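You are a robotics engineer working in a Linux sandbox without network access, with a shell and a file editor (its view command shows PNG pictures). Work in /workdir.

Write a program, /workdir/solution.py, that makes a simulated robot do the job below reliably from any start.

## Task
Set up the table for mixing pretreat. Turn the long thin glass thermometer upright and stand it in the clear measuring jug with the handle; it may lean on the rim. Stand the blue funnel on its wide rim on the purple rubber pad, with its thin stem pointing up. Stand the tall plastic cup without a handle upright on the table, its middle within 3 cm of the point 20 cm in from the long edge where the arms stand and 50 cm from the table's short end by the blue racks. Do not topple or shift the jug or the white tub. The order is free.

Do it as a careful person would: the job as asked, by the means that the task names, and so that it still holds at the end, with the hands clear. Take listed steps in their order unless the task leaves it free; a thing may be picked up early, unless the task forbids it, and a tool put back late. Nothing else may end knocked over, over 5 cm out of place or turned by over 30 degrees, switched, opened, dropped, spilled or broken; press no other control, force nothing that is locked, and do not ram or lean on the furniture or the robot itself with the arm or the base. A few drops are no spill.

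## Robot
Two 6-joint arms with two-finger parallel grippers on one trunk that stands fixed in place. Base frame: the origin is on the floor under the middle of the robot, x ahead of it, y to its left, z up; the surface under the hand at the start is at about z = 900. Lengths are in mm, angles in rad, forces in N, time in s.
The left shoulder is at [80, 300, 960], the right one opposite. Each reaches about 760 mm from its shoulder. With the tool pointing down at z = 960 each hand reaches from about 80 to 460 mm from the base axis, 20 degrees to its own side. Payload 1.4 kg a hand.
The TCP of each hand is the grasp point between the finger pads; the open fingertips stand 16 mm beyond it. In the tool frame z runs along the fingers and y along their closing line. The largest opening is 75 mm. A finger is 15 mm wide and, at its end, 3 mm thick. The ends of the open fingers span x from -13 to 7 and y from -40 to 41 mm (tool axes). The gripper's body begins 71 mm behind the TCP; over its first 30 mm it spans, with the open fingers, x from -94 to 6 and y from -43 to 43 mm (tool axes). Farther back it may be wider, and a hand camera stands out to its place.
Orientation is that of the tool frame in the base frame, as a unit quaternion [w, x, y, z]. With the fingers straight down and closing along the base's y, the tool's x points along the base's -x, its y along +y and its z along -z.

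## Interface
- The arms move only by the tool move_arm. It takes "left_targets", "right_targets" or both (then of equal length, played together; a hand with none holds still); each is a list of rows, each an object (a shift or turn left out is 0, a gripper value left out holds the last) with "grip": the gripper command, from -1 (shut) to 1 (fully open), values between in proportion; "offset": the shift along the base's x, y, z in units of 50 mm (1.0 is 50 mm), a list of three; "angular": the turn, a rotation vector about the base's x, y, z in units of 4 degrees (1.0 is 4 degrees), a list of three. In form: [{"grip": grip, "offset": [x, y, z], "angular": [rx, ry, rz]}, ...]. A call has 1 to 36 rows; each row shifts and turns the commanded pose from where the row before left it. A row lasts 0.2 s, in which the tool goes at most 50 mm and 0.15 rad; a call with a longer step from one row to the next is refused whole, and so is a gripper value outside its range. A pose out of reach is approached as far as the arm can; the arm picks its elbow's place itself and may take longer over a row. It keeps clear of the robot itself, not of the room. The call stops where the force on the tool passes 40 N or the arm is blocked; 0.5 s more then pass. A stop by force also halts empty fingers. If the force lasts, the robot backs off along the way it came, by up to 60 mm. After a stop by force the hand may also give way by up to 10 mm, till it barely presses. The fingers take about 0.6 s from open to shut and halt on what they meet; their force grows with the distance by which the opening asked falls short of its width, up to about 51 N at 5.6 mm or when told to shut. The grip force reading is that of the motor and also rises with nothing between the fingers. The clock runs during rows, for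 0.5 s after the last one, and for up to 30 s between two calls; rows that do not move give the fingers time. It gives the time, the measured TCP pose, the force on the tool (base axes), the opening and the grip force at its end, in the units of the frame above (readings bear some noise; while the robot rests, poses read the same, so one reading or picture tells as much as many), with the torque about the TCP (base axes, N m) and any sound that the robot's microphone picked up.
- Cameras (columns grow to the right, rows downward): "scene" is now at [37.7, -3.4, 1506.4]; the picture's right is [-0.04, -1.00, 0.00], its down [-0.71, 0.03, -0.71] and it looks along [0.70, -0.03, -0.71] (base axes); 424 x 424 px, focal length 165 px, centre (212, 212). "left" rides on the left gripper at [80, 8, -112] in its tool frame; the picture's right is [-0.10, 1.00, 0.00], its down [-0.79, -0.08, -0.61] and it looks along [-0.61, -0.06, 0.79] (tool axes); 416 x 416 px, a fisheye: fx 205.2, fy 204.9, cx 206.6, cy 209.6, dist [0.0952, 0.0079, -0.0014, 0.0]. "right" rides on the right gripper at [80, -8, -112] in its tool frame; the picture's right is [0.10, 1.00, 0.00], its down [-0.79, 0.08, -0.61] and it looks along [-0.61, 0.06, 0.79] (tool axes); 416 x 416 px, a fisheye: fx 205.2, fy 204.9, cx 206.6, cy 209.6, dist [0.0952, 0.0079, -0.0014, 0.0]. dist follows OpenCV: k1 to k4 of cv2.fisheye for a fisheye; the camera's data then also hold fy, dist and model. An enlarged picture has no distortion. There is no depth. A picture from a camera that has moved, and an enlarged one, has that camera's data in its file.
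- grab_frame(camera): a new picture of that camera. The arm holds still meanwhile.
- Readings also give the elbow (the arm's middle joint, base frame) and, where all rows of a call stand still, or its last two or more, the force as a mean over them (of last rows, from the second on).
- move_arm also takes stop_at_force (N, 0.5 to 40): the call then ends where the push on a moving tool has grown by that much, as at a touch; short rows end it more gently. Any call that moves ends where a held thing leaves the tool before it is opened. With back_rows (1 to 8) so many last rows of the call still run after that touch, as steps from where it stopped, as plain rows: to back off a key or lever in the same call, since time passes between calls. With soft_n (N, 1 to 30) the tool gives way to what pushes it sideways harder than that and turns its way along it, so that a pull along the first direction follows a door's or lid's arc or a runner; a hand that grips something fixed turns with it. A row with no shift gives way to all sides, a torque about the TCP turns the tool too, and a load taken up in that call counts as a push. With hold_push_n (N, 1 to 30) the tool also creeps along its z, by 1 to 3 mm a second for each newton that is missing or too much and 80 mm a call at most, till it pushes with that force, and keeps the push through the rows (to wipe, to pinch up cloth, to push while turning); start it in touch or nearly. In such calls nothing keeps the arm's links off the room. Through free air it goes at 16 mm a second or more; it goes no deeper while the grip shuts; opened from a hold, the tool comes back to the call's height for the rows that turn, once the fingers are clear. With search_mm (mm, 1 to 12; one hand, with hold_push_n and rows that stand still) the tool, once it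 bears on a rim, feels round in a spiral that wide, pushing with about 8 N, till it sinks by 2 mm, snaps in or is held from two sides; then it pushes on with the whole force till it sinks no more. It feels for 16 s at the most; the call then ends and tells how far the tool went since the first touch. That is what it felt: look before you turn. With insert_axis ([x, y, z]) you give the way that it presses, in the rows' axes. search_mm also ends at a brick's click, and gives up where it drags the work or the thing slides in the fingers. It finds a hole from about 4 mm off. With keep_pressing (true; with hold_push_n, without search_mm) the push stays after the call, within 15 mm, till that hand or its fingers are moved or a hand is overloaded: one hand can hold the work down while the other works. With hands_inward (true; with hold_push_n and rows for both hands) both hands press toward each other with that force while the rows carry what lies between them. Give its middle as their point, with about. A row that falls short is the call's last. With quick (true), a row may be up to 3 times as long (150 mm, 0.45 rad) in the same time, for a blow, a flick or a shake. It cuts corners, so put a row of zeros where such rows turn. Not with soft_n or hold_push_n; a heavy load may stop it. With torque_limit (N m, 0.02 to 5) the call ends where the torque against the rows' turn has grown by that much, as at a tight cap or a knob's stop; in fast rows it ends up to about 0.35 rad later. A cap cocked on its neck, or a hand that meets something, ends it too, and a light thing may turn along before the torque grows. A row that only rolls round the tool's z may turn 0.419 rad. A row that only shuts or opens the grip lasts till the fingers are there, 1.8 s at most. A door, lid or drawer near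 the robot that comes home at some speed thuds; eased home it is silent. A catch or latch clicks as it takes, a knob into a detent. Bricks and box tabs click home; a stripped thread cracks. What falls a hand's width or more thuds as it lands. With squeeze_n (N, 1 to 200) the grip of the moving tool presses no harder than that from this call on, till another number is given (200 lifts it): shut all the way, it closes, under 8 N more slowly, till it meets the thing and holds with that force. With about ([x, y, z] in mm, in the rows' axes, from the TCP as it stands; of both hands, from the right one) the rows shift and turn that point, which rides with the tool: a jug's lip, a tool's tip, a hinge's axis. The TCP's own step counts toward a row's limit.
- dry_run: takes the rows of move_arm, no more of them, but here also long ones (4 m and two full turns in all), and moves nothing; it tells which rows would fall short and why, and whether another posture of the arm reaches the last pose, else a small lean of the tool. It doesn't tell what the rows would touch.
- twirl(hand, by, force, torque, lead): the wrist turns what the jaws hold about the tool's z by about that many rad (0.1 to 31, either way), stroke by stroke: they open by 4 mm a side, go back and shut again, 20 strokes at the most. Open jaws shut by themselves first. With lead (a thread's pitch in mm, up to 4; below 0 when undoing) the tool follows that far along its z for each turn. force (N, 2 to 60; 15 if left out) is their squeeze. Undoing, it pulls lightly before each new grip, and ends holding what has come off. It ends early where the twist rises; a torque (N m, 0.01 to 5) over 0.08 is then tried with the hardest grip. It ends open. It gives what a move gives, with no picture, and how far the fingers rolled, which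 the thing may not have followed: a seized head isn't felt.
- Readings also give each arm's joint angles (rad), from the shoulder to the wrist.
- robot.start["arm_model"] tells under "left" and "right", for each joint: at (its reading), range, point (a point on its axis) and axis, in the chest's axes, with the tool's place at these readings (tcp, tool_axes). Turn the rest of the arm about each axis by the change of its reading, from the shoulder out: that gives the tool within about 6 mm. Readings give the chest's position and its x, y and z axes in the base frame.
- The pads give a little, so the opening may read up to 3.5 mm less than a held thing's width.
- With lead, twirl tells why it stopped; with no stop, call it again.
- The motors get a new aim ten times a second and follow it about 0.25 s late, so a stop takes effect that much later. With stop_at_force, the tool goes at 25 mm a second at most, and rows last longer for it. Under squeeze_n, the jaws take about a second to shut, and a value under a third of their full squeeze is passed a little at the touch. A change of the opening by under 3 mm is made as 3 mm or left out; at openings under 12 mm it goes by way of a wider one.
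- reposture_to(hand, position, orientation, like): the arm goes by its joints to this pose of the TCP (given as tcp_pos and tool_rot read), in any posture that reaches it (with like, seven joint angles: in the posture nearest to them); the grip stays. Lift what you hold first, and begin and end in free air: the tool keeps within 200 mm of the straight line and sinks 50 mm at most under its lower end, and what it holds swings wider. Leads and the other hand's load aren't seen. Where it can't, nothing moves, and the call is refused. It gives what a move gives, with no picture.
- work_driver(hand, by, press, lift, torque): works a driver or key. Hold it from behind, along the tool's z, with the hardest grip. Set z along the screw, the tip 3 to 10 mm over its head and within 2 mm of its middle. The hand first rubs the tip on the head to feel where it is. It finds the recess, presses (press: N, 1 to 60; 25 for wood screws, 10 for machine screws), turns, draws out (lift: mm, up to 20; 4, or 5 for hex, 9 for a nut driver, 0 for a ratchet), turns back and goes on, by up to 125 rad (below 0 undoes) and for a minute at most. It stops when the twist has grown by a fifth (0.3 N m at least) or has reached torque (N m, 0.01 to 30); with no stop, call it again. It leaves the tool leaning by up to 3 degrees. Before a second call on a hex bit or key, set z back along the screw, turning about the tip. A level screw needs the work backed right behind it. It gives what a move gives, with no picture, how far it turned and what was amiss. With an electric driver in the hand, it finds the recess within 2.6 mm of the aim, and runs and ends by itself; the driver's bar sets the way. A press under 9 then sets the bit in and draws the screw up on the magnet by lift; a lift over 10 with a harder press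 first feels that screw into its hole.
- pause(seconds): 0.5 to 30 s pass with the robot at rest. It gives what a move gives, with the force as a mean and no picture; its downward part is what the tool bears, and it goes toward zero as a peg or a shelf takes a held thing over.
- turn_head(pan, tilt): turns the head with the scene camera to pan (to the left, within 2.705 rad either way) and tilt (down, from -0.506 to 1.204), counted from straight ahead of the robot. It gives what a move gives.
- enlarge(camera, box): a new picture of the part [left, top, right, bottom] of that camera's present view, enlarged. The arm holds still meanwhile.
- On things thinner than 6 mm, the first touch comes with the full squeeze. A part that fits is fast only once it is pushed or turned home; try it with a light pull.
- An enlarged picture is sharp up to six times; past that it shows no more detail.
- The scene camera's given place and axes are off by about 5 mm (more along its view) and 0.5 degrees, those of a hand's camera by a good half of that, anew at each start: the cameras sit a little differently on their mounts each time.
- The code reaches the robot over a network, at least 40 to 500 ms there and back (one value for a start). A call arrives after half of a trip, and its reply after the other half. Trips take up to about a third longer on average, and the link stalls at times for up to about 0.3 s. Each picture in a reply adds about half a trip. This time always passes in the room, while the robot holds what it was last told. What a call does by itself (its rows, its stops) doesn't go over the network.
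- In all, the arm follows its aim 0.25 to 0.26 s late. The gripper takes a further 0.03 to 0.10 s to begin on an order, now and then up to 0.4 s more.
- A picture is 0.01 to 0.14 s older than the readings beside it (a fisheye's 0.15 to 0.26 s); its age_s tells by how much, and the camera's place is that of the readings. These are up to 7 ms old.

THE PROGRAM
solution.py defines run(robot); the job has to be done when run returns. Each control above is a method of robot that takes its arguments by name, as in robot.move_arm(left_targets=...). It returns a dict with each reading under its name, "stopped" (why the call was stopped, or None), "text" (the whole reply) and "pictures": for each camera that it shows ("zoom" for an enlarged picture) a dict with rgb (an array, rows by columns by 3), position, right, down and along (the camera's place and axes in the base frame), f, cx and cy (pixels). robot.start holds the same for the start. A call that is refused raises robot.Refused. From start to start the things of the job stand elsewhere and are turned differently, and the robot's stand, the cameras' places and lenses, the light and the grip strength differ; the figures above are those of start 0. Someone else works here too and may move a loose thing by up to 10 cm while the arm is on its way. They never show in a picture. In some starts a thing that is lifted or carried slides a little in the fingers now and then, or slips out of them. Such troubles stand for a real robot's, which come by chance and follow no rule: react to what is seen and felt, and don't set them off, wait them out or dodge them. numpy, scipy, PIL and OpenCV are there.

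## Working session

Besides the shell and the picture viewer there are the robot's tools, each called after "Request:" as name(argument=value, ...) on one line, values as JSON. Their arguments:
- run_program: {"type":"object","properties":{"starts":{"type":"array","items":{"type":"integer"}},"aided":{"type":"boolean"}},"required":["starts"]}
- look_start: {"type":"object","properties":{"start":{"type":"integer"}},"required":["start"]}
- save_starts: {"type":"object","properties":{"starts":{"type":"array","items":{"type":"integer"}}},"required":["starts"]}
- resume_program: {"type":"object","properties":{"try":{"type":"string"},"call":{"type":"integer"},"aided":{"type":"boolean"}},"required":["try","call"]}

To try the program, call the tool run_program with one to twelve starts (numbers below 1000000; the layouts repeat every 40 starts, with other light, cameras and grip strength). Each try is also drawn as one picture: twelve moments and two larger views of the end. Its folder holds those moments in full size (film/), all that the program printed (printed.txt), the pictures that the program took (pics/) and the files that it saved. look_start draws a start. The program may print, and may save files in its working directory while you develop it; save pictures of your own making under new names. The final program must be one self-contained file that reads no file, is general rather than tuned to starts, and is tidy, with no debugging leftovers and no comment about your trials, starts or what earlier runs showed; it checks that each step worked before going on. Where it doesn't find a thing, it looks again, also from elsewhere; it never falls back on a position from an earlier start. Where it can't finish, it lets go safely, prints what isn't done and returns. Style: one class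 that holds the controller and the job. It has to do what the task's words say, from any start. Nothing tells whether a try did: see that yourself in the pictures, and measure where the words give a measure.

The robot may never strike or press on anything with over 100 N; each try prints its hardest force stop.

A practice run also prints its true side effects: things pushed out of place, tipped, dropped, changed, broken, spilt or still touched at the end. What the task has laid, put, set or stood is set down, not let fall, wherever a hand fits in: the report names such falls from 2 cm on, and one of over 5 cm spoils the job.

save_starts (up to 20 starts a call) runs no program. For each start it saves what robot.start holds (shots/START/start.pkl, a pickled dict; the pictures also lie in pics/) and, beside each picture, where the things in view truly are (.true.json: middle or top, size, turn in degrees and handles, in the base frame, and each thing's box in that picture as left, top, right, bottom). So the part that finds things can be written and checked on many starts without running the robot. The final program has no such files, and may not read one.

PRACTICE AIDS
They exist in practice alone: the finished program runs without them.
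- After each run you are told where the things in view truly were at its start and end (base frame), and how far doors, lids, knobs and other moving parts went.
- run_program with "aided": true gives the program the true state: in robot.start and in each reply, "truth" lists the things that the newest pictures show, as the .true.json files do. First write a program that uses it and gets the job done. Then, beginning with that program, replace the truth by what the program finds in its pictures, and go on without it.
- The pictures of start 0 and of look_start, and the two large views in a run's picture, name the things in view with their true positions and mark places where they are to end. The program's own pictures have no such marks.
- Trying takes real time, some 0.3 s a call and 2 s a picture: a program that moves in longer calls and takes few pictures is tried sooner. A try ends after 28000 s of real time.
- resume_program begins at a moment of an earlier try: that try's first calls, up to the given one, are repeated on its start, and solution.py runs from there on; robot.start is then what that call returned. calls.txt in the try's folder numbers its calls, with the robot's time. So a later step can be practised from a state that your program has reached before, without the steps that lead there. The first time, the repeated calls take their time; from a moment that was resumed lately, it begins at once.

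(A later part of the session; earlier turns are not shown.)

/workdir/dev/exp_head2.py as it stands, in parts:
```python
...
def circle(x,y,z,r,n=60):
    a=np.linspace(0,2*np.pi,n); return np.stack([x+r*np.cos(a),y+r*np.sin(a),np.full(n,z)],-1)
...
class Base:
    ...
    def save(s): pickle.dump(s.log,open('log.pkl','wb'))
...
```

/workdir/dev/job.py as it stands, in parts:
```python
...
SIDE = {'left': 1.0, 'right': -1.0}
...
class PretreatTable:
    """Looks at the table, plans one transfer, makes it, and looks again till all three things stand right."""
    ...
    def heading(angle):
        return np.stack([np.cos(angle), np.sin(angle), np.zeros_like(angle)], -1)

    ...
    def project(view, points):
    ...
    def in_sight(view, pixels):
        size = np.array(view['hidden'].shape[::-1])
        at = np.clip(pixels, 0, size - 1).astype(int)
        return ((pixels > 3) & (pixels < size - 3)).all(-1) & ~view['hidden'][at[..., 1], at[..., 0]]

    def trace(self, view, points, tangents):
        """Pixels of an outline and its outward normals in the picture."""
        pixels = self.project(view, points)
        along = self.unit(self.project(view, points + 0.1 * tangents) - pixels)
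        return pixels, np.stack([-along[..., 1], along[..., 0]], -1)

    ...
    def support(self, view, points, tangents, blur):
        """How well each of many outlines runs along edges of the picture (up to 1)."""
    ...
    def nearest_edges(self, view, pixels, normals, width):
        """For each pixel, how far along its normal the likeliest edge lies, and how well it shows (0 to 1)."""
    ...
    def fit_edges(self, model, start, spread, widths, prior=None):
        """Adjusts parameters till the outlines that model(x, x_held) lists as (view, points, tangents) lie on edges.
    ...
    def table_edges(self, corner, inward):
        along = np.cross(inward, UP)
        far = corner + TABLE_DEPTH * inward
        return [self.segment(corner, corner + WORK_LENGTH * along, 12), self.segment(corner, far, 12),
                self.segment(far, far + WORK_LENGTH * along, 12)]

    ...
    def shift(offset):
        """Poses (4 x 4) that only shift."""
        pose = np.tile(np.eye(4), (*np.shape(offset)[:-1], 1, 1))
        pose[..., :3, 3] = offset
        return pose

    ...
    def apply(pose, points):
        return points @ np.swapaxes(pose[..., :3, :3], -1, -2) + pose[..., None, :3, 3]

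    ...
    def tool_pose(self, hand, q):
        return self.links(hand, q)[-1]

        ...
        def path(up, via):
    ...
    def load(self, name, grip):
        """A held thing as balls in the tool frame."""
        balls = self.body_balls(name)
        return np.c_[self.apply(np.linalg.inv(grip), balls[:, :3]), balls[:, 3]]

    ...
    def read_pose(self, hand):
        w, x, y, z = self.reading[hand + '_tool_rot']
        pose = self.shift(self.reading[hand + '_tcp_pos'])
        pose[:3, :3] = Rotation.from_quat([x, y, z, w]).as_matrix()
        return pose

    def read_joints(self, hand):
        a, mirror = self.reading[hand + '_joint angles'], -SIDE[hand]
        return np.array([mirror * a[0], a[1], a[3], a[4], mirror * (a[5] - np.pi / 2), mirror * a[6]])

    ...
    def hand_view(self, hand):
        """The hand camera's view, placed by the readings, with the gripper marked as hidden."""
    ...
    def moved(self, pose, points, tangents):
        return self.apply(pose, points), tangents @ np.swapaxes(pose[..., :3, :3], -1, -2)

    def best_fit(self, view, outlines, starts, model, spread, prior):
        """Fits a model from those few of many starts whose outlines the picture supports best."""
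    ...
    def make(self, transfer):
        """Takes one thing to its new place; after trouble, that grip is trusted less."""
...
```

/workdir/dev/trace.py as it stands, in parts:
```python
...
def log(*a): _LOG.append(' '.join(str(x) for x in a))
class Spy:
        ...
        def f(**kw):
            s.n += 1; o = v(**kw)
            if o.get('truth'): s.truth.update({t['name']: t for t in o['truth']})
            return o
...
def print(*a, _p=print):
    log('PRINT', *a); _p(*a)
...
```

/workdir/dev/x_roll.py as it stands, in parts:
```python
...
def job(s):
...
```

View /workdir/m.png

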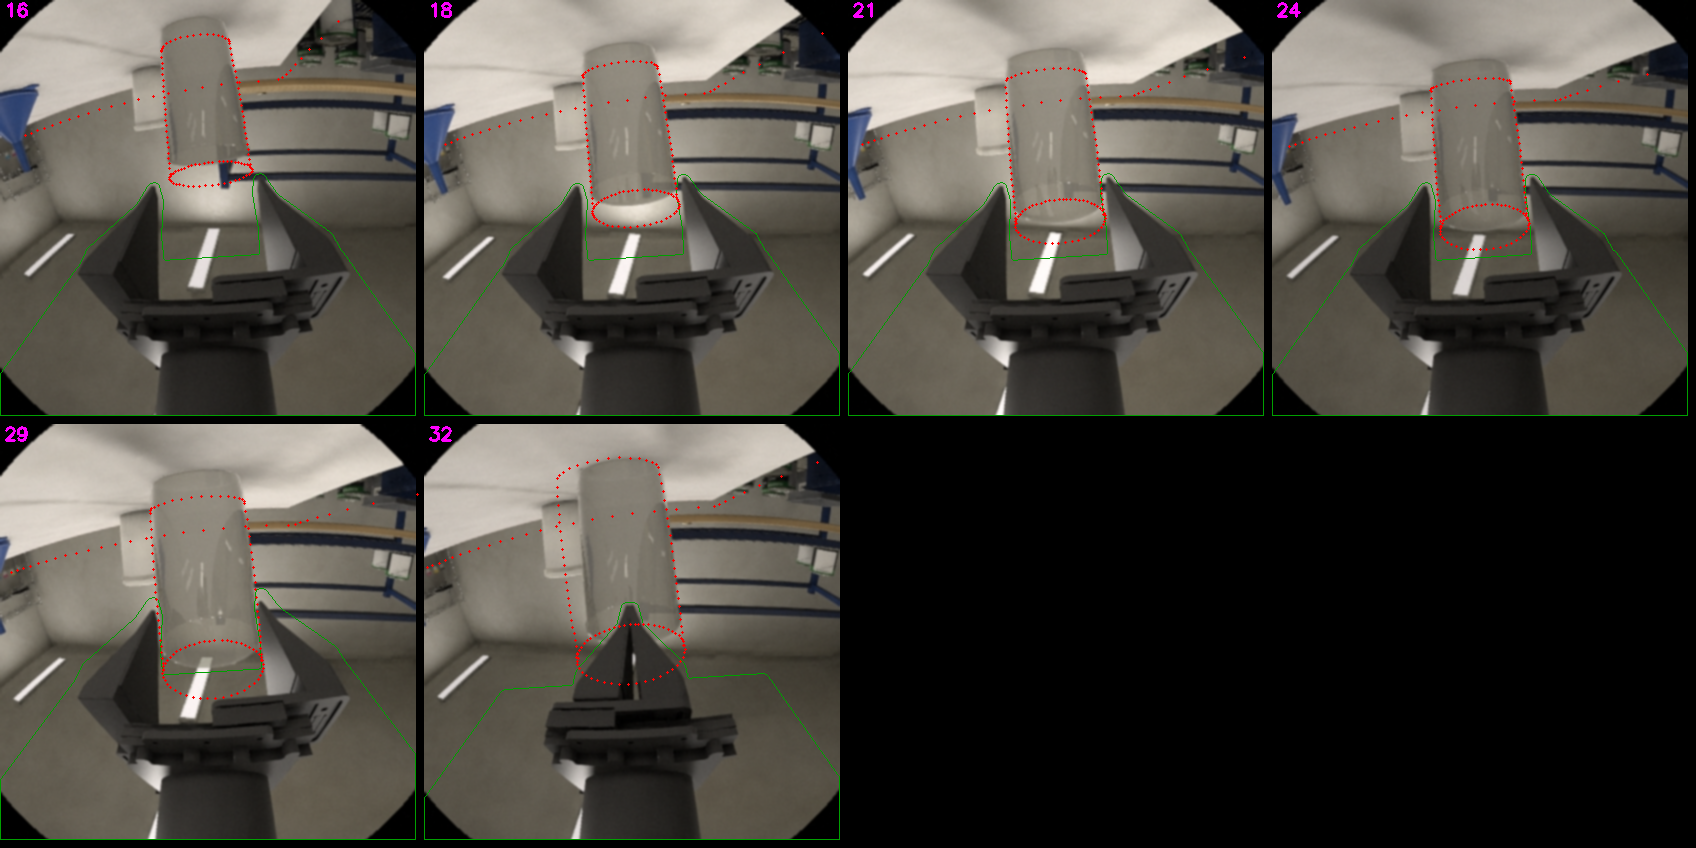

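```bash
cd /workdir && cat > dev/t20.py <<'EOF'
import sys,re,pickle,json,glob,numpy as np
sys.path.insert(0,'dev')
np.set_printoptions(precision=1,suppress=True,linewidth=200)
exec(open('dev/job.py').read())
import t13
def cases(run,kinds=('cup','funnel')):
    s=int(run.split('start')[1]); S=pickle.load(open(f'runs/{run}/states.pkl','rb')); name=None; T={}
    for l in open(f'runs/{run}/log.txt'):
        m=re.search(r'MAKE (\w+)',l)
        if m: name=m.group(1)
        m=re.match(r'#(\d+) \S+ +sight .*TRUE (\[.*?\]) y(\S+)',l)
        if m: T[int(m.group(1))]=(name or 'cup',np.array(json.loads(m.group(2))),float(m.group(3)))
    for n,h,v,st,rd in S:
        if n in T and T[n][0] in kinds:
            name,c,yaw=T[n]; J=PretreatTable.__new__(PretreatTable); J.__dict__.update(st); J.reading=rd
            foot=c-(10*J.heading(np.radians(yaw)) if name=='funnel' else 0); foot[2]=900 if c[2]<(968 if name=='funnel' else 975) else 912
            yield n,h,name,dict(v,rgb=v['rgb'].astype(np.float32)),J,foot,t13.make(s).corner
if __name__=='__main__':
  for run in sys.argv[1:]:
    for n,h,name,view,J,foot,corner in cases(run):
        tool=J.read_pose(h); edges=J.table_edges(corner,np.array([1.,0,0]))[1:]
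        def back(x):
            D=J.shift(x[...,:3]); D[...,:3,:3]=Rotation.from_rotvec(x[...,3:6],degrees=True).as_matrix()
            return tool@np.linalg.inv(tool@D)
        def outline(x): return J.outline(name,foot,J.apply(np.linalg.inv(back(x)),view['eye'][None])[0],3)
        def model(x,held): return [(view,*J.moved(back(x),*p)) for p in (outline(held),*edges)]
        starts=np.array(list(itertools.product((-8,0,8),(-8,0,8),(0,),np.arange(-7,7.1,1.4),np.arange(-7,7.1,1.4),np.arange(-6,6.1,3))),float)
        pts=[np.vstack(c) for c in zip(outline(np.zeros(6)),*[(p[::2],t[::2]) for p,t in edges])]
        x,m=J.best_fit(view,J.moved(back(starts),*pts),starts,model,np.array([10,10,10,5,5,5.]),np.zeros(6))
        print(run[:3],run[9:],n,h[0],name[0],'roll %4.0f'%np.degrees(J.read_joints(h)[5]),'shift',x[:3],'rot',x[3:],(100*np.array(m)).round().astype(int))
EOF
python3 dev/t20.py 018_start22 020_start22 020_start2 019_start37 > /tmp/a.txt & python3 dev/t20.py 017_start3 017_start6 017_start7 017_start8 017_start9 017_start10 017_start11 017_start12 > /tmp/b.txt; wait; cat /tmp/a.txt /tmp/b.txt | sed 's/ \+/ /g'
```

```text
018 22 16 l c roll -0 shift [-4.9 -3.8 -0.4] rot [-1.7 2.2 0.7] [40 33 19]
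018 22 18 l c roll -1 shift [-10.6 1.2 -13.2] rot [ 0.5 -2.9 1.7] [63 74 66]
018 22 21 l c roll -2 shift [-7. -0.6 -2.8] rot [ 1. -6.3 -0.6] [44 51 20]
018 22 24 l c roll -2 shift [ -7.9 2.9 -10.2] rot [ 1.3 -4.8 1.1] [48 50 12]
018 22 29 l c roll -2 shift [13.1 5.4 -0.7] rot [ 2.9 0.3 -3. ] [23 64 22]
018 22 32 l c roll -2 shift [-4.9 3.5 -4.6] rot [-0.5 -3.2 1.7] [31 66 70]
020 22 16 l c roll 89 shift [-7.4 8.5 -8.3] rot [-1.6 -0.3 5.7] [44 0 18]
020 22 19 l c roll 90 shift [-1.4 11.2 1.2] rot [ 3.9 -1.3 -4. ] [31 0 9]
020 22 35 l c roll 90 shift [-4.7 -0.5 -4.9] rot [-4.4 0.4 2.2] [33 0 50]
020 22 37 l c roll 90 shift [-5.3 -1.7 -4. ] rot [ 1.7 -0.3 1.2] [39 0 13]
020 22 53 l c roll -89 shift [-8.4 -6.5 -5.6] rot [-3.1 3.6 2.6] [41 43 17]
020 22 55 l c roll -92 shift [ -3.3 -10.2 -7.9] rot [3.4 2.8 3.6] [37 99 21]
020 2 14 l c roll 89 shift [-2.5 -0.1 1.7] rot [0.6 0.8 5.7] [55 3 58]
020 2 18 l c roll 84 shift [-2.6 -2. 1.9] rot [0.7 0.6 5.8] [63 0 53]
020 2 33 l c roll 83 shift [-0.4 -0.5 -0.2] rot [0.3 0.3 5.8] [64 97 58]
020 2 35 l c roll 84 shift [-3.3 -1.2 0.4] rot [0.4 0.1 6. ] [69 85 46]
020 2 50 l c roll -94 shift [1.7 8.5 2.3] rot [-0.4 0.9 5.4] [63 34 46]
020 2 53 l c roll -94 shift [0.7 8.7 2.5] rot [-0.8 1.2 4.7] [63 24 41]
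020 2 68 l c roll -93 shift [2.2 7.7 1.2] rot [-0.3 0.3 5.8] [60 97 38]
020 2 70 l c roll -93 shift [2.2 6.9 1.6] rot [-0.6 0.3 6. ] [64 95 32]
019 37 16 l c roll -0 shift [ 4.8 -0.6 1.3] rot [-0.7 1. 3.1] [65 78 49]
019 37 19 l c roll -3 shift [ 4.5 -8.9 0.1] rot [-4.6 2.2 0.9] [68 61 28]
019 37 23 l c roll -3 shift [ 5.5 -4.7 2.2] rot [-0.6 1.3 3.3] [62 95 27]
017 3 12 l f roll -1 shift [ 3.2 2.5 -10.4] rot [ 0.4 -1.5 4.5] [91 0 66]
017 3 15 l f roll -5 shift [ 2.5 -0.2 -6.3] rot [ 0.5 -1.5 4.7] [79 0 71]
017 3 64 l c roll 12 shift [ 1.9 4.5 -11. ] rot [-0.6 -1.3 4.1] [81 84 80]
017 3 68 l c roll 8 shift [ 2.1 4.8 -10.7] rot [-0.6 -1.2 4.2] [83 95 76]
017 3 70 l c roll 8 shift [ 6.4 2.7 -6.1] rot [-0.1 -0.1 4.2] [76 99 76]
017 6 25 r f roll 1 shift [-2.4 1.7 2. ] rot [ 0.8 -0.8 -0.6] [88 97 78]
017 6 28 r f roll 1 shift [-2.1 4.8 2.8] rot [ 0.4 -0.7 -0.7] [82 97 60]
017 6 166 l c roll -5 shift [11. 2.6 6.6] rot [-1.2 3.2 -3.6] [64 94 67]
017 6 169 l c roll -2 shift [6.7 0.3 1.6] rot [ 0.6 3.8 -3. ] [49 57 47]
017 7 14 l f roll -1 shift [ 0.9 -1.9 -8.4] rot [ 0.3 -1.3 -0.3] [91 0 91]
017 7 16 l f roll -1 shift [ 0.5 -4.1 -6.4] rot [ 0.3 -1.1 -0.2] [87 0 73]
017 7 38 l c roll 7 shift [-1. -1.5 -6.7] rot [-1.2 -1.2 -1.1] [79 91 86]
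017 7 40 l c roll 8 shift [-0.3 -1.9 -7.6] rot [-1.2 -1.1 -1. ] [74 98 78]
017 7 48 l c roll -8 shift [-1.2 0.2 -8.3] rot [-0.7 -1.2 -1.2] [79 92 71]
017 7 50 l c roll -8 shift [-4.1 1.9 -6.9] rot [ 1.6 -0.7 -0.4] [63 57 57]
017 8 12 l f roll 2 shift [6.6 8.2 9.6] rot [-2. 3.4 -0. ] [91 2 74]
017 8 15 l f roll 1 shift [ 7.9 9.1 10.4] rot [-1.5 3.3 0.2] [88 0 78]
017 8 71 l c roll -7 shift [6.9 2.9 9.1] rot [-2.3 3.1 0.1] [70 92 62]
017 8 74 l c roll -7 shift [9.3 6.6 1.6] rot [-1.6 3.2 -0.1] [60 91 48]
017 9 14 l f roll 0 shift [11.2 8.3 8.5] rot [-1.8 3.6 -1.8] [92 83 68]
017 9 16 l f roll 1 shift [12.5 9.5 7.7] rot [-1.3 3.6 -1.6] [90 0 68]
017 9 113 l c roll -10 shift [13.1 4.9 4.4] rot [-2.1 3.4 -1.2] [69 97 67]
017 9 116 l c roll -9 shift [6.9 8.8 1.8] rot [ 2.2 4.7 -0.6] [46 50 56]
017 10 14 l f roll 1 shift [-4.9 -7. -8.8] rot [-0.6 -2.6 0.5] [91 44 66]
017 10 22 l f roll 1 shift [ -6.1 -6.9 -10.1] rot [-0.5 -2.6 0.5] [91 42 66]
017 10 24 l f roll 1 shift [-6.1 -9.3 -8.8] rot [ 0.7 -2.6 1. ] [86 0 64]
017 10 43 l c roll 4 shift [ -6.4 -5.4 -10. ] rot [-0.8 -2.5 0.1] [74 82 74]
017 10 45 l c roll 4 shift [-5.8 -6.1 -9.5] rot [-0.8 -2.5 0.2] [71 99 60]
017 11 12 l f roll -1 shift [-5.3 -6.6 -9.8] rot [ 0.3 -4.1 1.1] [92 0 71]
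017 11 14 l f roll -1 shift [-4.5 -9.8 -8.3] rot [ 0.1 -3.9 1.2] [89 0 74]
017 11 54 l c roll 6 shift [ -3.9 -1.3 -11.6] rot [-1.1 -3.8 0.3] [83 95 90]
017 11 58 l c roll 5 shift [ -2.1 -0.2 -10.5] rot [-1.1 -3.9 0.3] [74 85 68]
017 12 12 r f roll -1 shift [-1.6 2.7 -4. ] rot [-0.1 -1.3 -0.5] [87 89 77]
017 12 14 r f roll -1 shift [ 2.1 1.8 -0.7] rot [-0.4 -0.7 -0.7] [83 90 70]
017 12 109 l c roll 11 shift [ -2. -1.2 -14.8] rot [-0.5 -3.8 1.8] [72 90 87]
017 12 113 l c roll 19 shift [ 6.8 -3.9 -5.2] rot [-0.3 -2.8 1.9] [64 95 62]
017 12 122 l c roll 7 shift [ -3.8 -1.1 -14. ] rot [-0.2 -3.7 1.7] [74 88 79]
017 12 124 l c roll 6 shift [ -1.6 -3.1 -11.6] rot [ 0.2 -3.5 1.9] [69 90 64]
017 12 127 l c roll 6 shift [ -3.7 -3.4 -12.3] rot [ 0.1 -3.8 1.9] [69 92 64]
```

```bash
cd /workdir && cat > dev/t21.py <<'EOF'
import sys; sys.path.insert(0,'dev')
from t20 import *
from PIL import Image
rng=np.random.default_rng(0); tiles=[]
for run in sys.argv[1:]:
    for n,h,name,view,J,foot,corner in cases(run):
        if run=='018_start22' and n>24: continue
        tool=J.read_pose(h); edges=J.table_edges(corner,np.array([1.,0,0]))[1:]
        C=J.shift([80,8*SIDE[h],-112])
        def D(x):
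            D=J.shift(x[...,:3]); D[...,:3,:3]=Rotation.from_rotvec(x[...,3:6],degrees=True).as_matrix(); return C@D@np.linalg.inv(C)
        def back(x): return tool@np.linalg.inv(tool@D(x))
        def outline(x): return J.outline(name,foot,J.apply(np.linalg.inv(back(x)),view['eye'][None])[0],3)
        def model(x,held): return [(view,*J.moved(back(x),*p)) for p in (outline(held),*edges)]
        pts=[np.vstack(c) for c in zip(outline(np.zeros(6)),*[(p[::2],t[::2]) for p,t in edges])]
        sp=np.array([9,9,9,3.5,3.5,3.5]); mean=np.zeros(6); X=rng.normal(size=(6000,6))*sp
        m=J.support(view,*J.moved(back(X),*pts),2.5); fits=[]
        for k in np.argsort(-m)[:14]: fits.append(J.fit_edges(model,X[k],sp*1.5,(8,6,4,3,2,1.5,1.2,1.2),np.zeros(6)))
        x,m=max(fits,key=lambda f:f[1][0]+0.15*sum(f[1][1:]))
        print(run[:3],run[9:],n,h[0],name[0],'roll %4.0f'%np.degrees(J.read_joints(h)[5]),'cam shift',x[:3],'tcp',D(x)[:3,3],'world',tool[:3,:3]@D(x)[:3,3],'rot',x[3:],(100*np.array(m)).round().astype(int),flush=True)
        im=(view['rgb']-12).clip(0,255).astype(np.uint8).copy()
        for p in np.vstack([J.project(v,p) for v,p,_ in model(x,x)]): cv2.circle(im,tuple(int(a) for a in p),1,(255,0,0),-1)
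        tiles.append(im)
while len(tiles)%5: tiles.append(0*tiles[0])
Image.fromarray(np.vstack([np.hstack(tiles[i:i+5]) for i in range(0,len(tiles),5)])).save('m.png')
EOF
python3 dev/t21.py 018_start22 020_start22 | sed 's/ \+/ /g'
```

```text
018 22 16 l c roll -0 cam shift [-5. 5.9 -9.1] tcp [-10.5 1.7 -13.6] world [-10.7 3.6 13.1] rot [ 0.8 -3. 1.9] [57 91 67]
018 22 18 l c roll -1 cam shift [-5.4 4.5 -9. ] tcp [-10.6 1.1 -13.3] world [-10.3 3.1 13.2] rot [ 0.5 -2.9 1.7] [63 74 66]
018 22 21 l c roll -2 cam shift [-5.9 4.9 -9.5] tcp [-11. 1.6 -13.6] world [-10.6 3.7 13.5] rot [ 0.5 -2.8 1.7] [60 78 66]
018 22 24 l c roll -2 cam shift [-5.4 4.7 -8.8] tcp [-10.5 1.6 -12.9] world [-9.9 3.6 13. ] rot [ 0.3 -2.8 1.6] [61 73 64]
020 22 16 l c roll 89 cam shift [ -3.9 8.2 -11.3] tcp [ -4.1 11.6 -11.2] world [-10.8 -1.2 12.6] rot [-3.1 -0.2 1.9] [53 0 55]
020 22 19 l c roll 90 cam shift [ 0.3 8.1 -10.8] tcp [ -3.7 11.7 -13.5] world [-12.6 0.3 13.2] rot [-3.2 -2.2 1.8] [58 0 51]
020 22 35 l c roll 90 cam shift [ -3.7 7.7 -11.3] tcp [ -3.6 11.3 -11. ] world [-10.2 -1. 12.5] rot [-3.1 -0. 1.8] [54 0 50]
020 22 37 l c roll 90 cam shift [ -3.4 7.8 -11.2] tcp [ -3.8 11.4 -11.2] world [-10.5 -1.2 12.6] rot [-3.1 -0.3 1.8] [61 0 48]
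020 22 53 l c roll -89 cam shift [ -8.5 -1.5 -17.3] tcp [ -5.1 -10.3 -15.9] world [-14.3 5.7 12.2] rot [2.8 1.5 2.4] [54 99 28]
020 22 55 l c roll -92 cam shift [ -9.1 -1.9 -16.4] tcp [ -5.3 -10.5 -14.7] world [-13.2 6.1 11.9] rot [2.8 1.7 2.3] [57 99 26]
```

View /workdir/m.png

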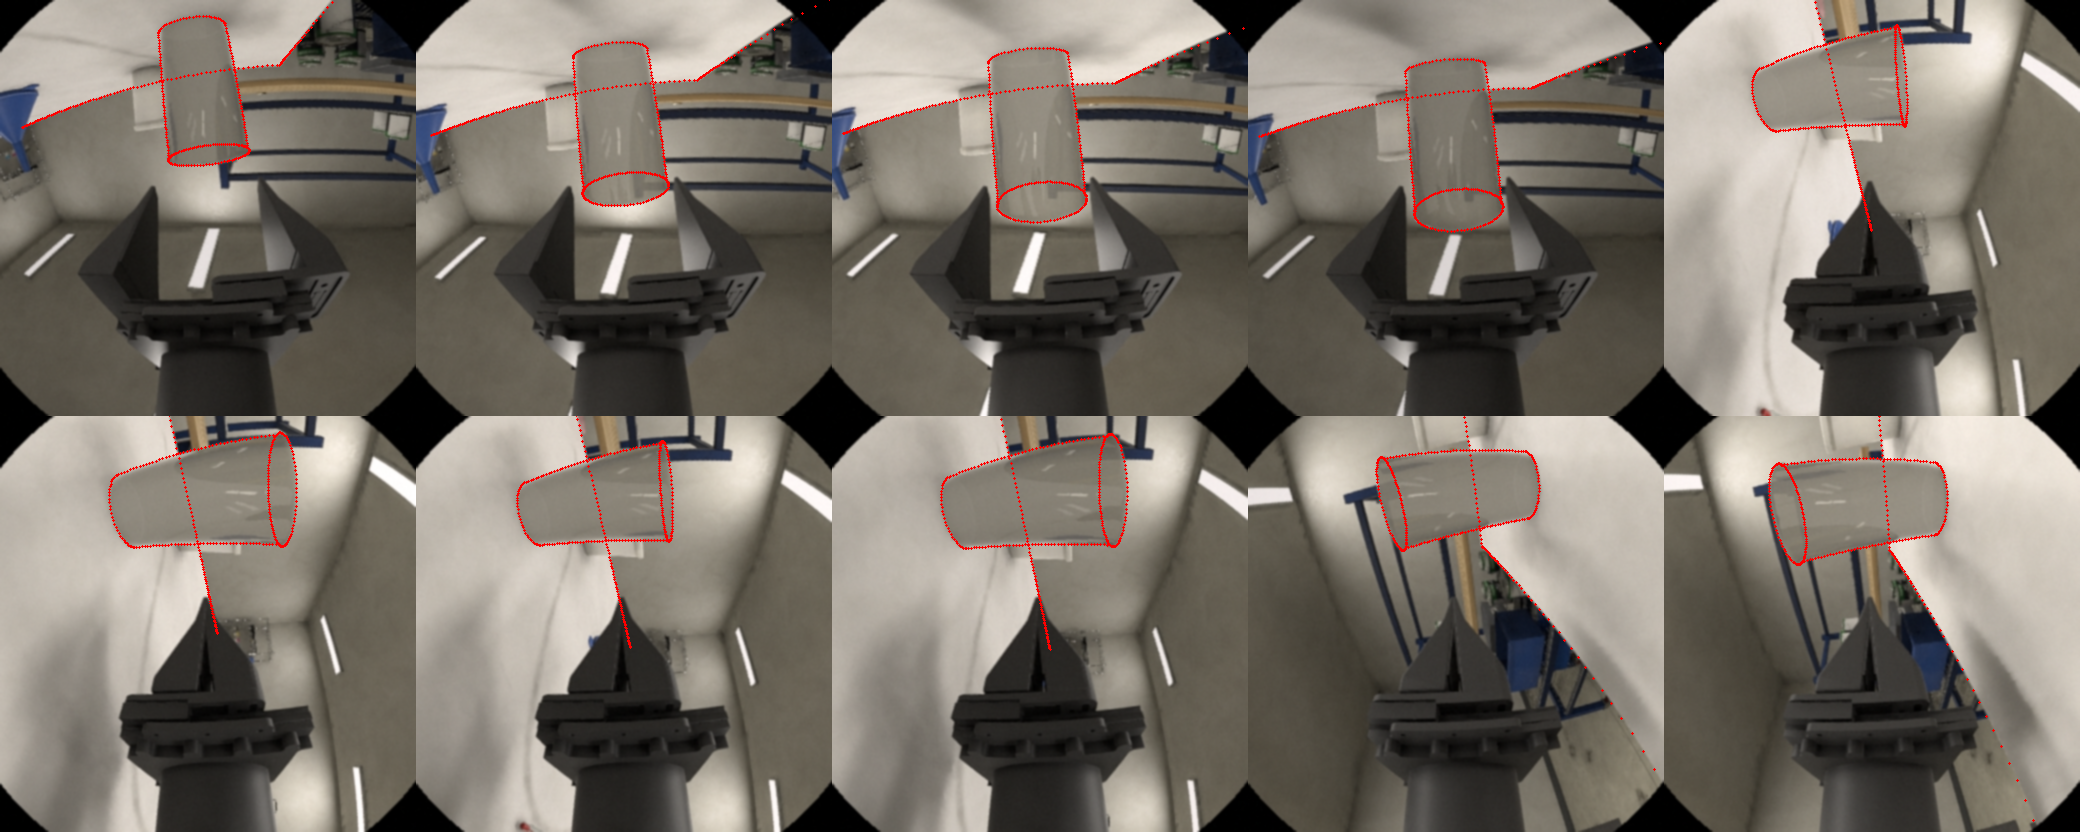

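```bash
cd /workdir && cat > dev/t22.py <<'EOF'
import sys; sys.path.insert(0,'dev')
from t20 import *
rng=np.random.default_rng(0); out=[]
def fit(J,h,view,things,corner):
    tool=J.read_pose(h); edges=J.table_edges(corner,np.array([1.,0,0])); C=J.shift([80,8*SIDE[h],-112])
    def D(x):
        D=J.shift(x[...,:3]); D[...,:3,:3]=Rotation.from_rotvec(x[...,3:6],degrees=True).as_matrix(); return C@D@np.linalg.inv(C)
    def back(x): return tool@np.linalg.inv(tool@D(x))
    def outlines(x):
        eye=J.apply(np.linalg.inv(back(x)),view['eye'][None])[0]; return [J.outline(n,f,eye,4) for n,f in things]
    def model(x,held): return [(view,*J.moved(back(x),*p)) for p in (*outlines(held),*edges)]
    pts=[np.vstack(c) for c in zip(*outlines(np.zeros(6)),*[(p[::2],t[::2]) for p,t in edges])]
    sp=np.array([9,9,9,3.5,3.5,3.5]); X=rng.normal(size=(5000,6))*sp
    m=J.support(view,*J.moved(back(X),*pts),2.5); fits=[]
    for k in np.argsort(-m)[:8]: fits.append(J.fit_edges(model,X[k],sp*2,(8,6,4,3,2,1.5,1.2,1.2),np.zeros(6)))
    x,m=max(fits,key=lambda f:sum(f[1][:len(things)])+0.3*sum(f[1][len(things):]))
    parts=model(x,x); tr=[J.trace(*p) for p in parts]; w=np.concatenate([J.nearest_edges(view,*t,1.2)[1] for t in tr]); px,nm=(np.vstack(c) for c in zip(*tr))
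    Jc=np.array([((np.vstack([J.project(v,p) for v,p,_ in model(x+d,x)])-px)*nm).sum(1) for d in np.eye(6)*0.01]).T/0.01
    return x,m,Jc.T@(Jc*w[:,None])/8
for run in sys.argv[2:]:
    s=int(run.split('start')[1]); T=t13.make(s); st=pickle.load(open(f'shots/{s}/start.pkl','rb')); seen=set()
    rows=[]
    for n,h,name,view,J,foot,corner in cases(run):
        key=(h,name,tuple((J.read_joints(h)/0.5).round()))
        if key in seen: continue
        seen.add(key); rows.append((n,h,J,view,[(name,foot)]))
    for h in {r[1] for r in rows}:
        J=PretreatTable.__new__(PretreatTable); J.reading=st; J.play={k:np.zeros(6) for k in SIDE}
        class R:
            def grab_frame(s,camera): return st
        J.robot=R(); v=J.hand_view(h)
        rows.append((0,h,J,v,[(k,T.scene[k]) for k in ('cup','funnel','jug','tub') if J.in_sight(v,J.project(v,T.scene[k]+[0,0,50])[None])[0]]))
    for n,h,J,view,things in rows:
        x,m,I=fit(J,h,view,things,T.corner); out.append((s,h,n,J.read_joints(h),x,m,I,len(things)))
        print(s,h[0],n,J.read_joints(h),x,(100*np.array(m)).round().astype(int),flush=True)
pickle.dump(out,open(sys.argv[1],'wb'))
EOF
export OMP_NUM_THREADS=1 OPENBLAS_NUM_THREADS=1
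python3 dev/t22.py /tmp/pa.pkl 018_start22 020_start22 020_start2 019_start37 017_start3 017_start6 > /tmp/a.txt 2>&1 & python3 dev/t22.py /tmp/pb.pkl 017_start7 017_start8 017_start9 017_start10 017_start11 017_start12 > /tmp/b.txt 2>&1; wait; cat /tmp/a.txt /tmp/b.txt | sed 's/ \+/ /g'
```

```text
22 l 16 [-0.2 0.7 1.2 -0.2 0. -0. ] [-5.1 5.9 -9.1 0.8 -3. 1.9] [57 0 91 68]
22 l 18 [-0.2 0.9 1.1 -0.2 -0. -0. ] [-5.4 4.6 -9. 0.5 -2.9 1.7] [63 0 74 66]
22 l 29 [-0.2 1.3 0.4 0.1 -0. -0. ] [ -0.4 5.3 -18.4 0.3 -2.7 1.6] [55 0 78 70]
22 l 0 [-0. 0.1 2.1 1. -0. 0. ] [-13.4 0.3 -16.3 -1.8 -5.7 -3. ] [64 0 24]
22 l 16 [-0.3 0.8 1.5 -0.7 -0.1 1.6] [ -4.5 8.2 -11.3 -3.1 -0.1 1.9] [53 0 0 54]
22 l 53 [-0. 0.8 1.5 -0.6 0.1 -1.6] [ -8.7 -1.3 -17.6 2.8 1.5 2.4] [55 0 99 27]
22 l 0 [-0. 0.1 2.1 1. -0. 0. ] [-14. -1. -16.8 -1.5 -5.4 -2.8] [63 0 24]
2 l 14 [-0.3 0.8 1.6 -0.7 -0.1 1.6] [-4.9 8.9 0.7 0.6 0.7 5.6] [55 0 3 57]
2 l 50 [ 0.2 0.7 1.6 -0.7 0.2 -1.6] [-1.1 15.2 0.9 -0.4 0.9 5.4] [62 0 35 46]
2 l 53 [ 0.2 0.9 1.5 -0.8 0.2 -1.6] [-2.5 13.7 0.7 -0.7 1.2 4.7] [64 0 24 41]
2 l 68 [ 0.2 0.7 1.6 -0.8 0.4 -1.6] [ 0.4 15.2 0.6 -0.3 0.3 5.8] [61 0 98 38]
2 l 70 [ 0.2 0.9 1.5 -0.7 0.4 -1.6] [-0.1 14.5 1. -0.4 0.5 6. ] [63 0 96 34]
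2 l 0 [-0. 0.1 1.5 1.5 -0. 0. ] [ 1.4 7.1 0.9 -0.4 -0.3 5.5] [97 96 0]
37 l 16 [-0.2 0.7 1.2 0.1 -0. -0. ] [ 2.3 4.1 -0.2 -0.4 1. 3.3] [63 0 85 47]
37 l 19 [-0.2 0.8 1.1 0. 0. -0.1] [ 2.2 1.3 -0.7 -0.5 1.2 3.3] [60 0 96 36]
37 l 0 [-0. 0.1 2.1 0.9 -0. 0. ] [-0.2 0. -0.4 -0.8 -0.2 0.5] [64 0 0]
3 l 12 [-0.4 0.2 1.6 0.4 -0. -0. ] [ 5.2 9.2 -8.2 0.3 -1.5 4.5] [90 0 0 65]
3 l 15 [-0.4 0.3 1.5 0.3 -0. -0.1] [ 5.6 7.5 -8.4 0.5 -1.4 4.7] [89 0 0 72]
3 l 64 [-0. 0.6 0.7 1. 0.1 0.2] [ 3.6 9.1 -9.4 -0.6 -1.3 4.1] [82 0 85 80]
3 l 68 [-0. 0.9 0.3 1. 0.1 0.1] [ 3.8 9.6 -9.1 -0.6 -1.3 4.2] [83 0 95 76]
3 l 0 [-0. 0.1 1.5 1.5 -0. 0. ] [ 3.1 -0.4 1.4 -1.5 -1.2 3.6] [96 99 0]
6 r 25 [ 0.4 0.6 1.3 -0.3 0.1 0. ] [-1. 2.5 3.4 0.8 -0.8 -0.6] [88 0 97 78]
6 r 28 [ 0.4 0.8 1.1 -0.3 0. 0. ] [-1. 4.9 4.1 0.5 -0.7 -0.7] [81 0 97 60]
6 l 166 [ 0.1 0.4 1.2 0.4 0. -0.1] [ 4.9 -8.7 6.6 -1.6 3. -3.6] [78 0 95 67]
6 r 0 [-0. 0.5 1.6 1. 0. -0. ] [ 0.7 -0. 1.1 1.3 -0.3 -0.8] [95 50 0]
6 l 0 [ 0. 0.1 2.1 0.9 -0. 0. ] [ -6.7 -11.1 2.5 2.1 -2. 8.7] [79 30 0]
7 l 14 [-0.6 0.6 1.3 -0.1 -0. -0. ] [ 3.5 -1.7 -6.7 0.3 -1.3 -0.3] [91 0 0 91]
7 l 16 [-0.6 0.8 1.1 -0.1 -0. -0. ] [ 2.8 -3.6 -4.8 0.4 -1.1 -0.1] [87 0 0 73]
7 l 38 [-0.2 0.6 0.5 1.3 -0. 0.1] [ 1.5 -5.3 -5.1 -1.2 -1.2 -1.1] [80 0 91 86]
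7 l 40 [-0.2 0.8 0.4 1.3 0. 0.1] [ 2.2 -5.6 -6.3 -1.2 -1.1 -1. ] [75 0 98 79]
7 l 48 [ 0. 0.6 0.8 0.7 -0.1 -0.1] [ 1.2 -2.6 -6.8 -0.7 -1.2 -1.2] [79 0 93 71]
7 l 50 [ 0. 0.8 0.6 0.7 -0.1 -0.1] [ 1.5 -2.7 -5.9 -0.7 -1.3 -1.2] [70 0 97 58]
7 l 0 [-0. 0.1 2.1 0.9 0. 0. ] [-17.4 -0.9 -15.1 2.5 -3.3 2. ] [80 73 0]
8 l 12 [-0.4 0.2 1.5 0.4 0. 0. ] [-0. 4.3 5.1 -2. 3.4 -0. ] [90 0 2 73]
8 l 15 [-0.4 0.3 1.5 0.2 0.1 0. ] [ 1.3 6.3 5.9 -1.5 3.3 0.2] [87 0 0 79]
8 l 71 [ 0.1 0.5 0.9 0.7 -0. -0.1] [ 0.7 -1.6 4.7 -2.3 3.1 0.1] [71 0 93 62]
8 l 0 [-0. 0.1 1.5 1.5 0. 0. ] [-8. 4. -5.1 -1.5 2.3 0.5] [93 98 0]
9 l 14 [-0.5 0.4 1.3 0.4 0. 0. ] [ 4.3 2.5 3.8 -1.8 3.6 -1.7] [91 0 82 68]
9 l 113 [-0.2 0.6 0.9 0.5 -0.2 -0.2] [ 5.7 -1.6 4.1 -2.3 3.3 -1.2] [78 0 93 66]
9 l 0 [ 0. 0.1 2.1 0.9 -0. 0. ] [-9. 0.1 -9.5 0.3 -5.4 -0.3] [73 0 0]
10 l 14 [-0.4 0.6 1. 0.5 0. 0. ] [-0. -7.4 -5.2 -0.6 -2.6 0.6] [91 0 46 66]
10 l 22 [-0.4 0.4 1.4 0.1 0.1 0. ] [-1.2 -7.1 -6.4 -0.5 -2.6 0.5] [91 0 42 66]
10 l 24 [-0.4 0.6 1.2 0.1 0.1 0. ] [-1.1 -6.4 -5. 0.7 -2.6 1. ] [86 0 0 64]
10 l 43 [-0.3 0.5 1. 0.5 -0. 0.1] [-1.6 -6.7 -6.6 -0.8 -2.5 0.2] [74 0 82 74]
10 l 45 [-0.3 0.8 0.8 0.5 -0. 0.1] [-1. -7.2 -6.1 -0.7 -2.5 0.2] [72 0 99 60]
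10 l 0 [ 0. 0.5 1.6 1.1 -0. 0. ] [-7.7 -6.5 -0.3 3.2 -0.1 5.4] [77 50 0]
11 l 12 [-0.6 0.4 1.3 0.5 -0. -0. ] [ 2.2 -4.3 -3.9 0.3 -4.1 1.1] [91 0 0 71]
11 l 14 [-0.5 0.6 1.1 0.5 -0. -0. ] [ 2.8 -7.6 -2.5 0.2 -4. 1.2] [89 0 0 75]
11 l 54 [-0.1 0.5 0.9 0.9 -0. 0.1] [ 3.4 -3. -6.2 -1.1 -3.8 0.3] [84 0 94 91]
11 l 58 [-0.1 0.7 0.7 0.9 -0. 0.1] [ 5.4 -1.9 -5. -1.1 -3.9 0.3] [74 0 86 68]
11 l 0 [-0. 0.1 1.5 1.5 -0. 0. ] [ 8.4 -3.3 5.7 -1. -3.9 0.2] [95 99 0]
12 r 12 [ 0.3 0.5 1.3 0.2 -0. -0. ] [ 0.8 1.8 -2.1 -0.1 -1.3 -0.5] [87 0 89 77]
12 r 14 [ 0.3 0.7 1.1 0.1 -0. -0. ] [ 3.4 0.1 0.4 -0.4 -0.7 -0.7] [82 0 90 70]
12 l 109 [-0.2 0.6 0.5 1.3 0.1 0.2] [ 5.1 0.5 -9.4 -0.5 -3.8 1.8] [72 0 90 87]
12 l 113 [-0.1 0.8 0.5 1.2 0.2 0.3] [11.9 -1.7 -1.2 -0.3 -2.8 1.9] [63 0 94 67]
12 l 122 [-0.2 0.3 1.1 0.8 0. 0.1] [ 3.1 1. -8.8 -0.2 -3.7 1.8] [75 0 88 80]
12 l 0 [0. 0.1 1.5 1.5 0. 0. ] [ 5.6 -2.9 4.4 -0.4 -3. 1.5] [91 98 0]
12 r 0 [-0.6 0. 1.6 1.5 0. -0.6] [ 7.7 0.4 3.2 -4. -1.7 -2.7] [89 30 0]
```

```bash
cd /workdir && cat > dev/t23.py <<'EOF'
import sys; sys.path.insert(0,'dev')
from t20 import *
import collections
J=PretreatTable.__new__(PretreatTable); D=collections.defaultdict(list)
for s,h,n,q,x,m,I,k in pickle.load(open('/tmp/pa.pkl','rb'))+pickle.load(open('/tmp/pb.pkl','rb')):
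    if n==0 and not (m[0]>0.9 and m[1]>0.9): continue
    if (s,n) in ((12,113),): continue
    C=J.shift([80,8*SIDE[h],-112]); P=J.tool_pose(h,q)@C; A=np.zeros((6,12))
    for j in range(6):
        E=np.linalg.inv(P)@J.tool_pose(h,q+np.radians(0.01)*np.eye(6)[j])@C; A[:,j]=np.r_[E[:3,3],Rotation.from_matrix(E[:3,:3]).as_rotvec(degrees=True)]/0.01
    A[:,6:]=np.eye(6); cov=np.linalg.inv(I+1e-4*np.eye(6))+np.diag([1.5,1.5,1.5,.2,.2,.2])**2
    D[s,h].append((A,x,np.linalg.inv(cov)))
sp=np.array([2,2.5,2.5,3,3,4,2.5,2.5,3.5,.3,.3,.3]); S=np.diag(sp**2); mu=np.zeros(12)
for it in range(1):
    acc=[]
    for k,rows in D.items():
        H=np.linalg.inv(S)+sum(A.T@I@A for A,x,I in rows); p=np.linalg.solve(H,np.linalg.inv(S)@mu+sum(A.T@I@x for A,x,I in rows)); acc.append((p,np.linalg.inv(H)))
        chi=sum((x-A@p)@I@(x-A@p) for A,x,I in rows)
        home=np.array([0,.08,1.525,1.53,0,0]); e=(J.tool_pose(k[1],home+np.radians(p[:6]))-J.tool_pose(k[1],home))[:3,3]
        print(k,len(rows),'joints',p[:6],'+-',np.sqrt(np.diag(acc[-1][1]))[:6],'cam',p[6:9],p[9:],'chi %.1f'%chi,'tcp err at start',e)
EOF
python3 dev/t23.py | sed 's/ \+/ /g'
```

```text
(22, 'left') 5 joints [ 0.5 1.3 -2. -1.9 1.7 1.9] +- [0.2 0.5 0.7 0.5 0.4 0.3] cam [ 0.6 -1.1 -20. ] [-0.3 -0.3 0. ] chi 25.1 tcp err at start [16.3 -1.1 0.9]
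(2, 'left') 6 joints [-0.1 0.5 -0.3 0.2 0.3 5.7] +- [0.1 0.4 0.7 0.6 0.3 0.3] cam [ 0.1 -0.5 -0. ] [0. 0.1 0. ] chi 11.5 tcp err at start [ 0.9 3.1 -0.7]
(37, 'left') 2 joints [-0.6 0.3 -0.3 1.1 -0.9 3.1] +- [0.4 0.8 1.3 0.9 0.8 0.5] cam [-0.2 0. 0.5] [-0. 0. 0.] chi 1.5 tcp err at start [-3. 2.6 0.8]
(3, 'left') 5 joints [ 0.1 -0.9 1.2 -1.5 -0.2 4.1] +- [0.2 0.3 0.6 0.5 0.4 0.4] cam [ 5.6 -2.2 -7.9] [-0. -0.2 0.1] chi 8.9 tcp err at start [ 1.1 4.3 -1.8]
(6, 'right') 2 joints [ 0.7 0.5 -0.6 -0.6 1.7 -0.5] +- [0.5 0.8 1.4 0.9 1.4 0.4] cam [0. 0. 0.8] [ 0. 0. -0.] chi 1.5 tcp err at start [ 5.3 -2. -0.1]
(6, 'left') 1 joints [-0.3 2.2 -2. 2.7 -1.5 -3.6] +- [0.4 0.8 1.3 0.9 0.6 0.5] cam [-1.8 -0.4 1.7] [-0. 0.1 -0. ] chi 0.6 tcp err at start [-1.8 0.3 0.5]
(7, 'left') 6 joints [-0.2 -0.9 1.4 -1.5 -0.8 -0.9] +- [0.2 0.7 1.1 0.6 0.4 0.3] cam [ 3.4 -1.7 -5.1] [-0.1 -0.2 0.1] chi 20.0 tcp err at start [ 0.5 1. -2.6]
(8, 'left') 4 joints [-0. 2.9 -2.7 2.8 -1.9 0.2] +- [0.2 0.4 0.8 0.6 0.5 0.4] cam [-3.7 0.2 -1.3] [ 0. 0.2 -0. ] chi 15.1 tcp err at start [0.9 5.6 0.6]
(9, 'left') 2 joints [ 0.2 2.1 -2.1 3.3 -1.5 -1.6] +- [0.4 0.7 1.1 0.8 0.6 0.4] cam [-1.9 0.3 1.1] [-0. 0.2 -0. ] chi 6.8 tcp err at start [-4.1 4. 1.9]
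(10, 'left') 5 joints [-1. -1.8 2.2 -2.8 -1.5 -0.1] +- [0.3 0.7 1.1 0.7 0.5 0.4] cam [ 3.8 -0.7 -3.5] [-0. -0.2 0. ] chi 5.5 tcp err at start [ 2. -0.3 -2.8]
(11, 'left') 5 joints [-0.5 -2. 2.3 -3.9 -1.1 -0.1] +- [0.2 0.4 0.9 0.7 0.4 0.4] cam [ 8.9 -2.8 -3.9] [-0. -0.3 0.1] chi 30.3 tcp err at start [ 6.5 0.7 -2.9]
(12, 'right') 2 joints [ 0.2 -0.3 1. -1.6 -0.2 -0.5] +- [0.4 0.8 1.2 0.9 1.1 0.5] cam [ 1. 0.1 -2.4] [-0. -0.1 -0. ] chi 6.0 tcp err at start [ 3.2 0.9 -3.8]
(12, 'left') 3 joints [ 0.1 -2.6 2.1 -2.9 0.3 1.5] +- [0.3 0.5 1. 0.8 0.4 0.4] cam [ 6.5 -3. -2.5] [-0. -0.3 0.1] chi 6.7 tcp err at start [2. 0.7 0.7]
```

```bash
cd /workdir && sed -i 's/sp=np.array(\[2,2.5,2.5,3,3,4,2.5,2.5,3.5,.3,.3,.3\])/sp=np.array([2,8,8,8,3,4,1,1,1,.3,.3,.3])/' dev/t23.py && python3 dev/t23.py | sed 's/ \+/ /g'; python3 - <<'EOF'
import pickle,numpy as np
np.set_printoptions(precision=1,suppress=True,linewidth=200)
for s in (22,2,11,8):
    st=pickle.load(open(f'/workdir/shots/{s}/start.pkl','rb')); print(s,[k for k in st if k not in('pictures',)][:0],st['chest position'],st['left_tcp_pos'],st['left_elbow'],st['arm_model']['left']['tcp'] if 'tcp' in st['arm_model']['left'] else '')
EOF
```

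```text
(22, 'left') 5 joints [ 0.5 -2.2 3.3 -3.2 1.5 1.8] +- [0.2 0.3 0.6 0.4 0.4 0.3] cam [ 1.2 -0.6 -5. ] [-0.3 -0.7 0.1] chi 121.3 tcp err at start [-0.5 -1.2 -5.3]
(2, 'left') 6 joints [-0.1 0.5 -0.3 0.3 0.4 5.6] +- [0.1 0.2 0.4 0.4 0.3 0.3] cam [ 0.1 -0.3 -0. ] [0. 0.2 0.1] chi 11.6 tcp err at start [ 0.9 3. -0.6]
(37, 'left') 2 joints [-0.6 0.5 -0.7 1.3 -0.9 3. ] +- [0.3 0.5 1. 0.9 0.8 0.5] cam [0. 0. 0.] [-0. 0. 0.] chi 1.5 tcp err at start [-2.4 2.7 1.5]
(3, 'left') 5 joints [-0. -1.8 2.3 -1.1 -0.6 3.8] +- [0.2 0.3 0.5 0.5 0.4 0.3] cam [ 2.1 -0.7 -2.1] [ 0. -0.6 0.2] chi 32.4 tcp err at start [-5.1 4.3 -1.9]
(6, 'right') 2 joints [ 0.7 0.7 -1. -0.5 1.7 -0.5] +- [0.5 0.6 1.1 0.8 1.4 0.4] cam [0. 0. 0.] [ 0. 0. -0.] chi 1.5 tcp err at start [ 6.3 -2. 0.4]
(6, 'left') 1 joints [-0.3 3.2 -3.9 3.7 -1.5 -3.6] +- [0.3 0.7 1.2 0.9 0.6 0.4] cam [-0. -0. 0.] [-0. 0. -0.] chi 0.1 tcp err at start [1.4 0.3 3.7]
(7, 'left') 6 joints [-0.3 -2.4 3.8 -2.2 -1. -1.1] +- [0.2 0.5 0.9 0.6 0.4 0.3] cam [ 1.4 -0.4 -0.6] [-0.1 -0.4 0.1] chi 27.1 tcp err at start [-6.4 0.7 -5.9]
(8, 'left') 4 joints [ 0.1 3.3 -4. 3.7 -1.7 0.3] +- [0.2 0.3 0.6 0.6 0.5 0.4] cam [-0.7 -0.1 -0.5] [0. 0.2 0. ] chi 18.7 tcp err at start [1.9 5.6 4. ]
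(9, 'left') 2 joints [ 0.3 2.8 -3.5 4.1 -1.5 -1.6] +- [0.2 0.5 1. 0.8 0.5 0.4] cam [-0.1 0. 0.1] [-0. 0.2 -0. ] chi 6.9 tcp err at start [-2. 4.2 4.7]
(10, 'left') 5 joints [-1.1 -3.1 4.6 -3.9 -1.6 -0.2] +- [0.2 0.4 0.8 0.6 0.5 0.3] cam [ 0.7 -0.1 -0.3] [-0. -0.2 0. ] chi 9.8 tcp err at start [-3. -0.2 -7.2]
(11, 'left') 5 joints [-0.9 -3.5 5.4 -5.2 -1.6 -0.5] +- [0.2 0.4 0.7 0.6 0.4 0.3] cam [ 2.1 -0.5 -1.2] [ 0. -0.5 0.1] chi 54.9 tcp err at start [-0.6 0.6 -9.5]
(12, 'right') 2 joints [ 0.2 -1. 2.2 -2.2 -0.2 -0.5] +- [0.4 0.5 0.9 0.8 1. 0.5] cam [ 0.1 0. -0.2] [-0. -0.1 -0. ] chi 6.8 tcp err at start [ 0.5 0.9 -5.7]
(12, 'left') 3 joints [-0.2 -3.7 4.2 -3.7 -0. 1.1] +- [0.2 0.4 0.8 0.6 0.4 0.4] cam [ 1.6 -0.7 -0.5] [-0. -0.4 0.2] chi 20.7 tcp err at start [-3.3 0.3 -3.3]
22 [] [-0.0, -0.2, 960.0] [304.0, 300.2, 890.4] [114.1, 299.9, 1221.9] [304.0, 300.1, -69.6]
2 [] [0.0, 0.0, 960.0] [305.6, 300.3, 1033.0] [102.0, 299.9, 1223.0] [305.5, 300.4, 73.1]
11 [] [0.1, -0.2, 959.9] [303.4, 301.3, 1031.7] [103.1, 300.0, 1222.9] [303.2, 301.4, 71.8]
8 [] [-0.1, 0.1, 959.9] [306.2, 298.4, 1033.3] [102.0, 300.1, 1223.0] [306.3, 298.2, 73.5]
```

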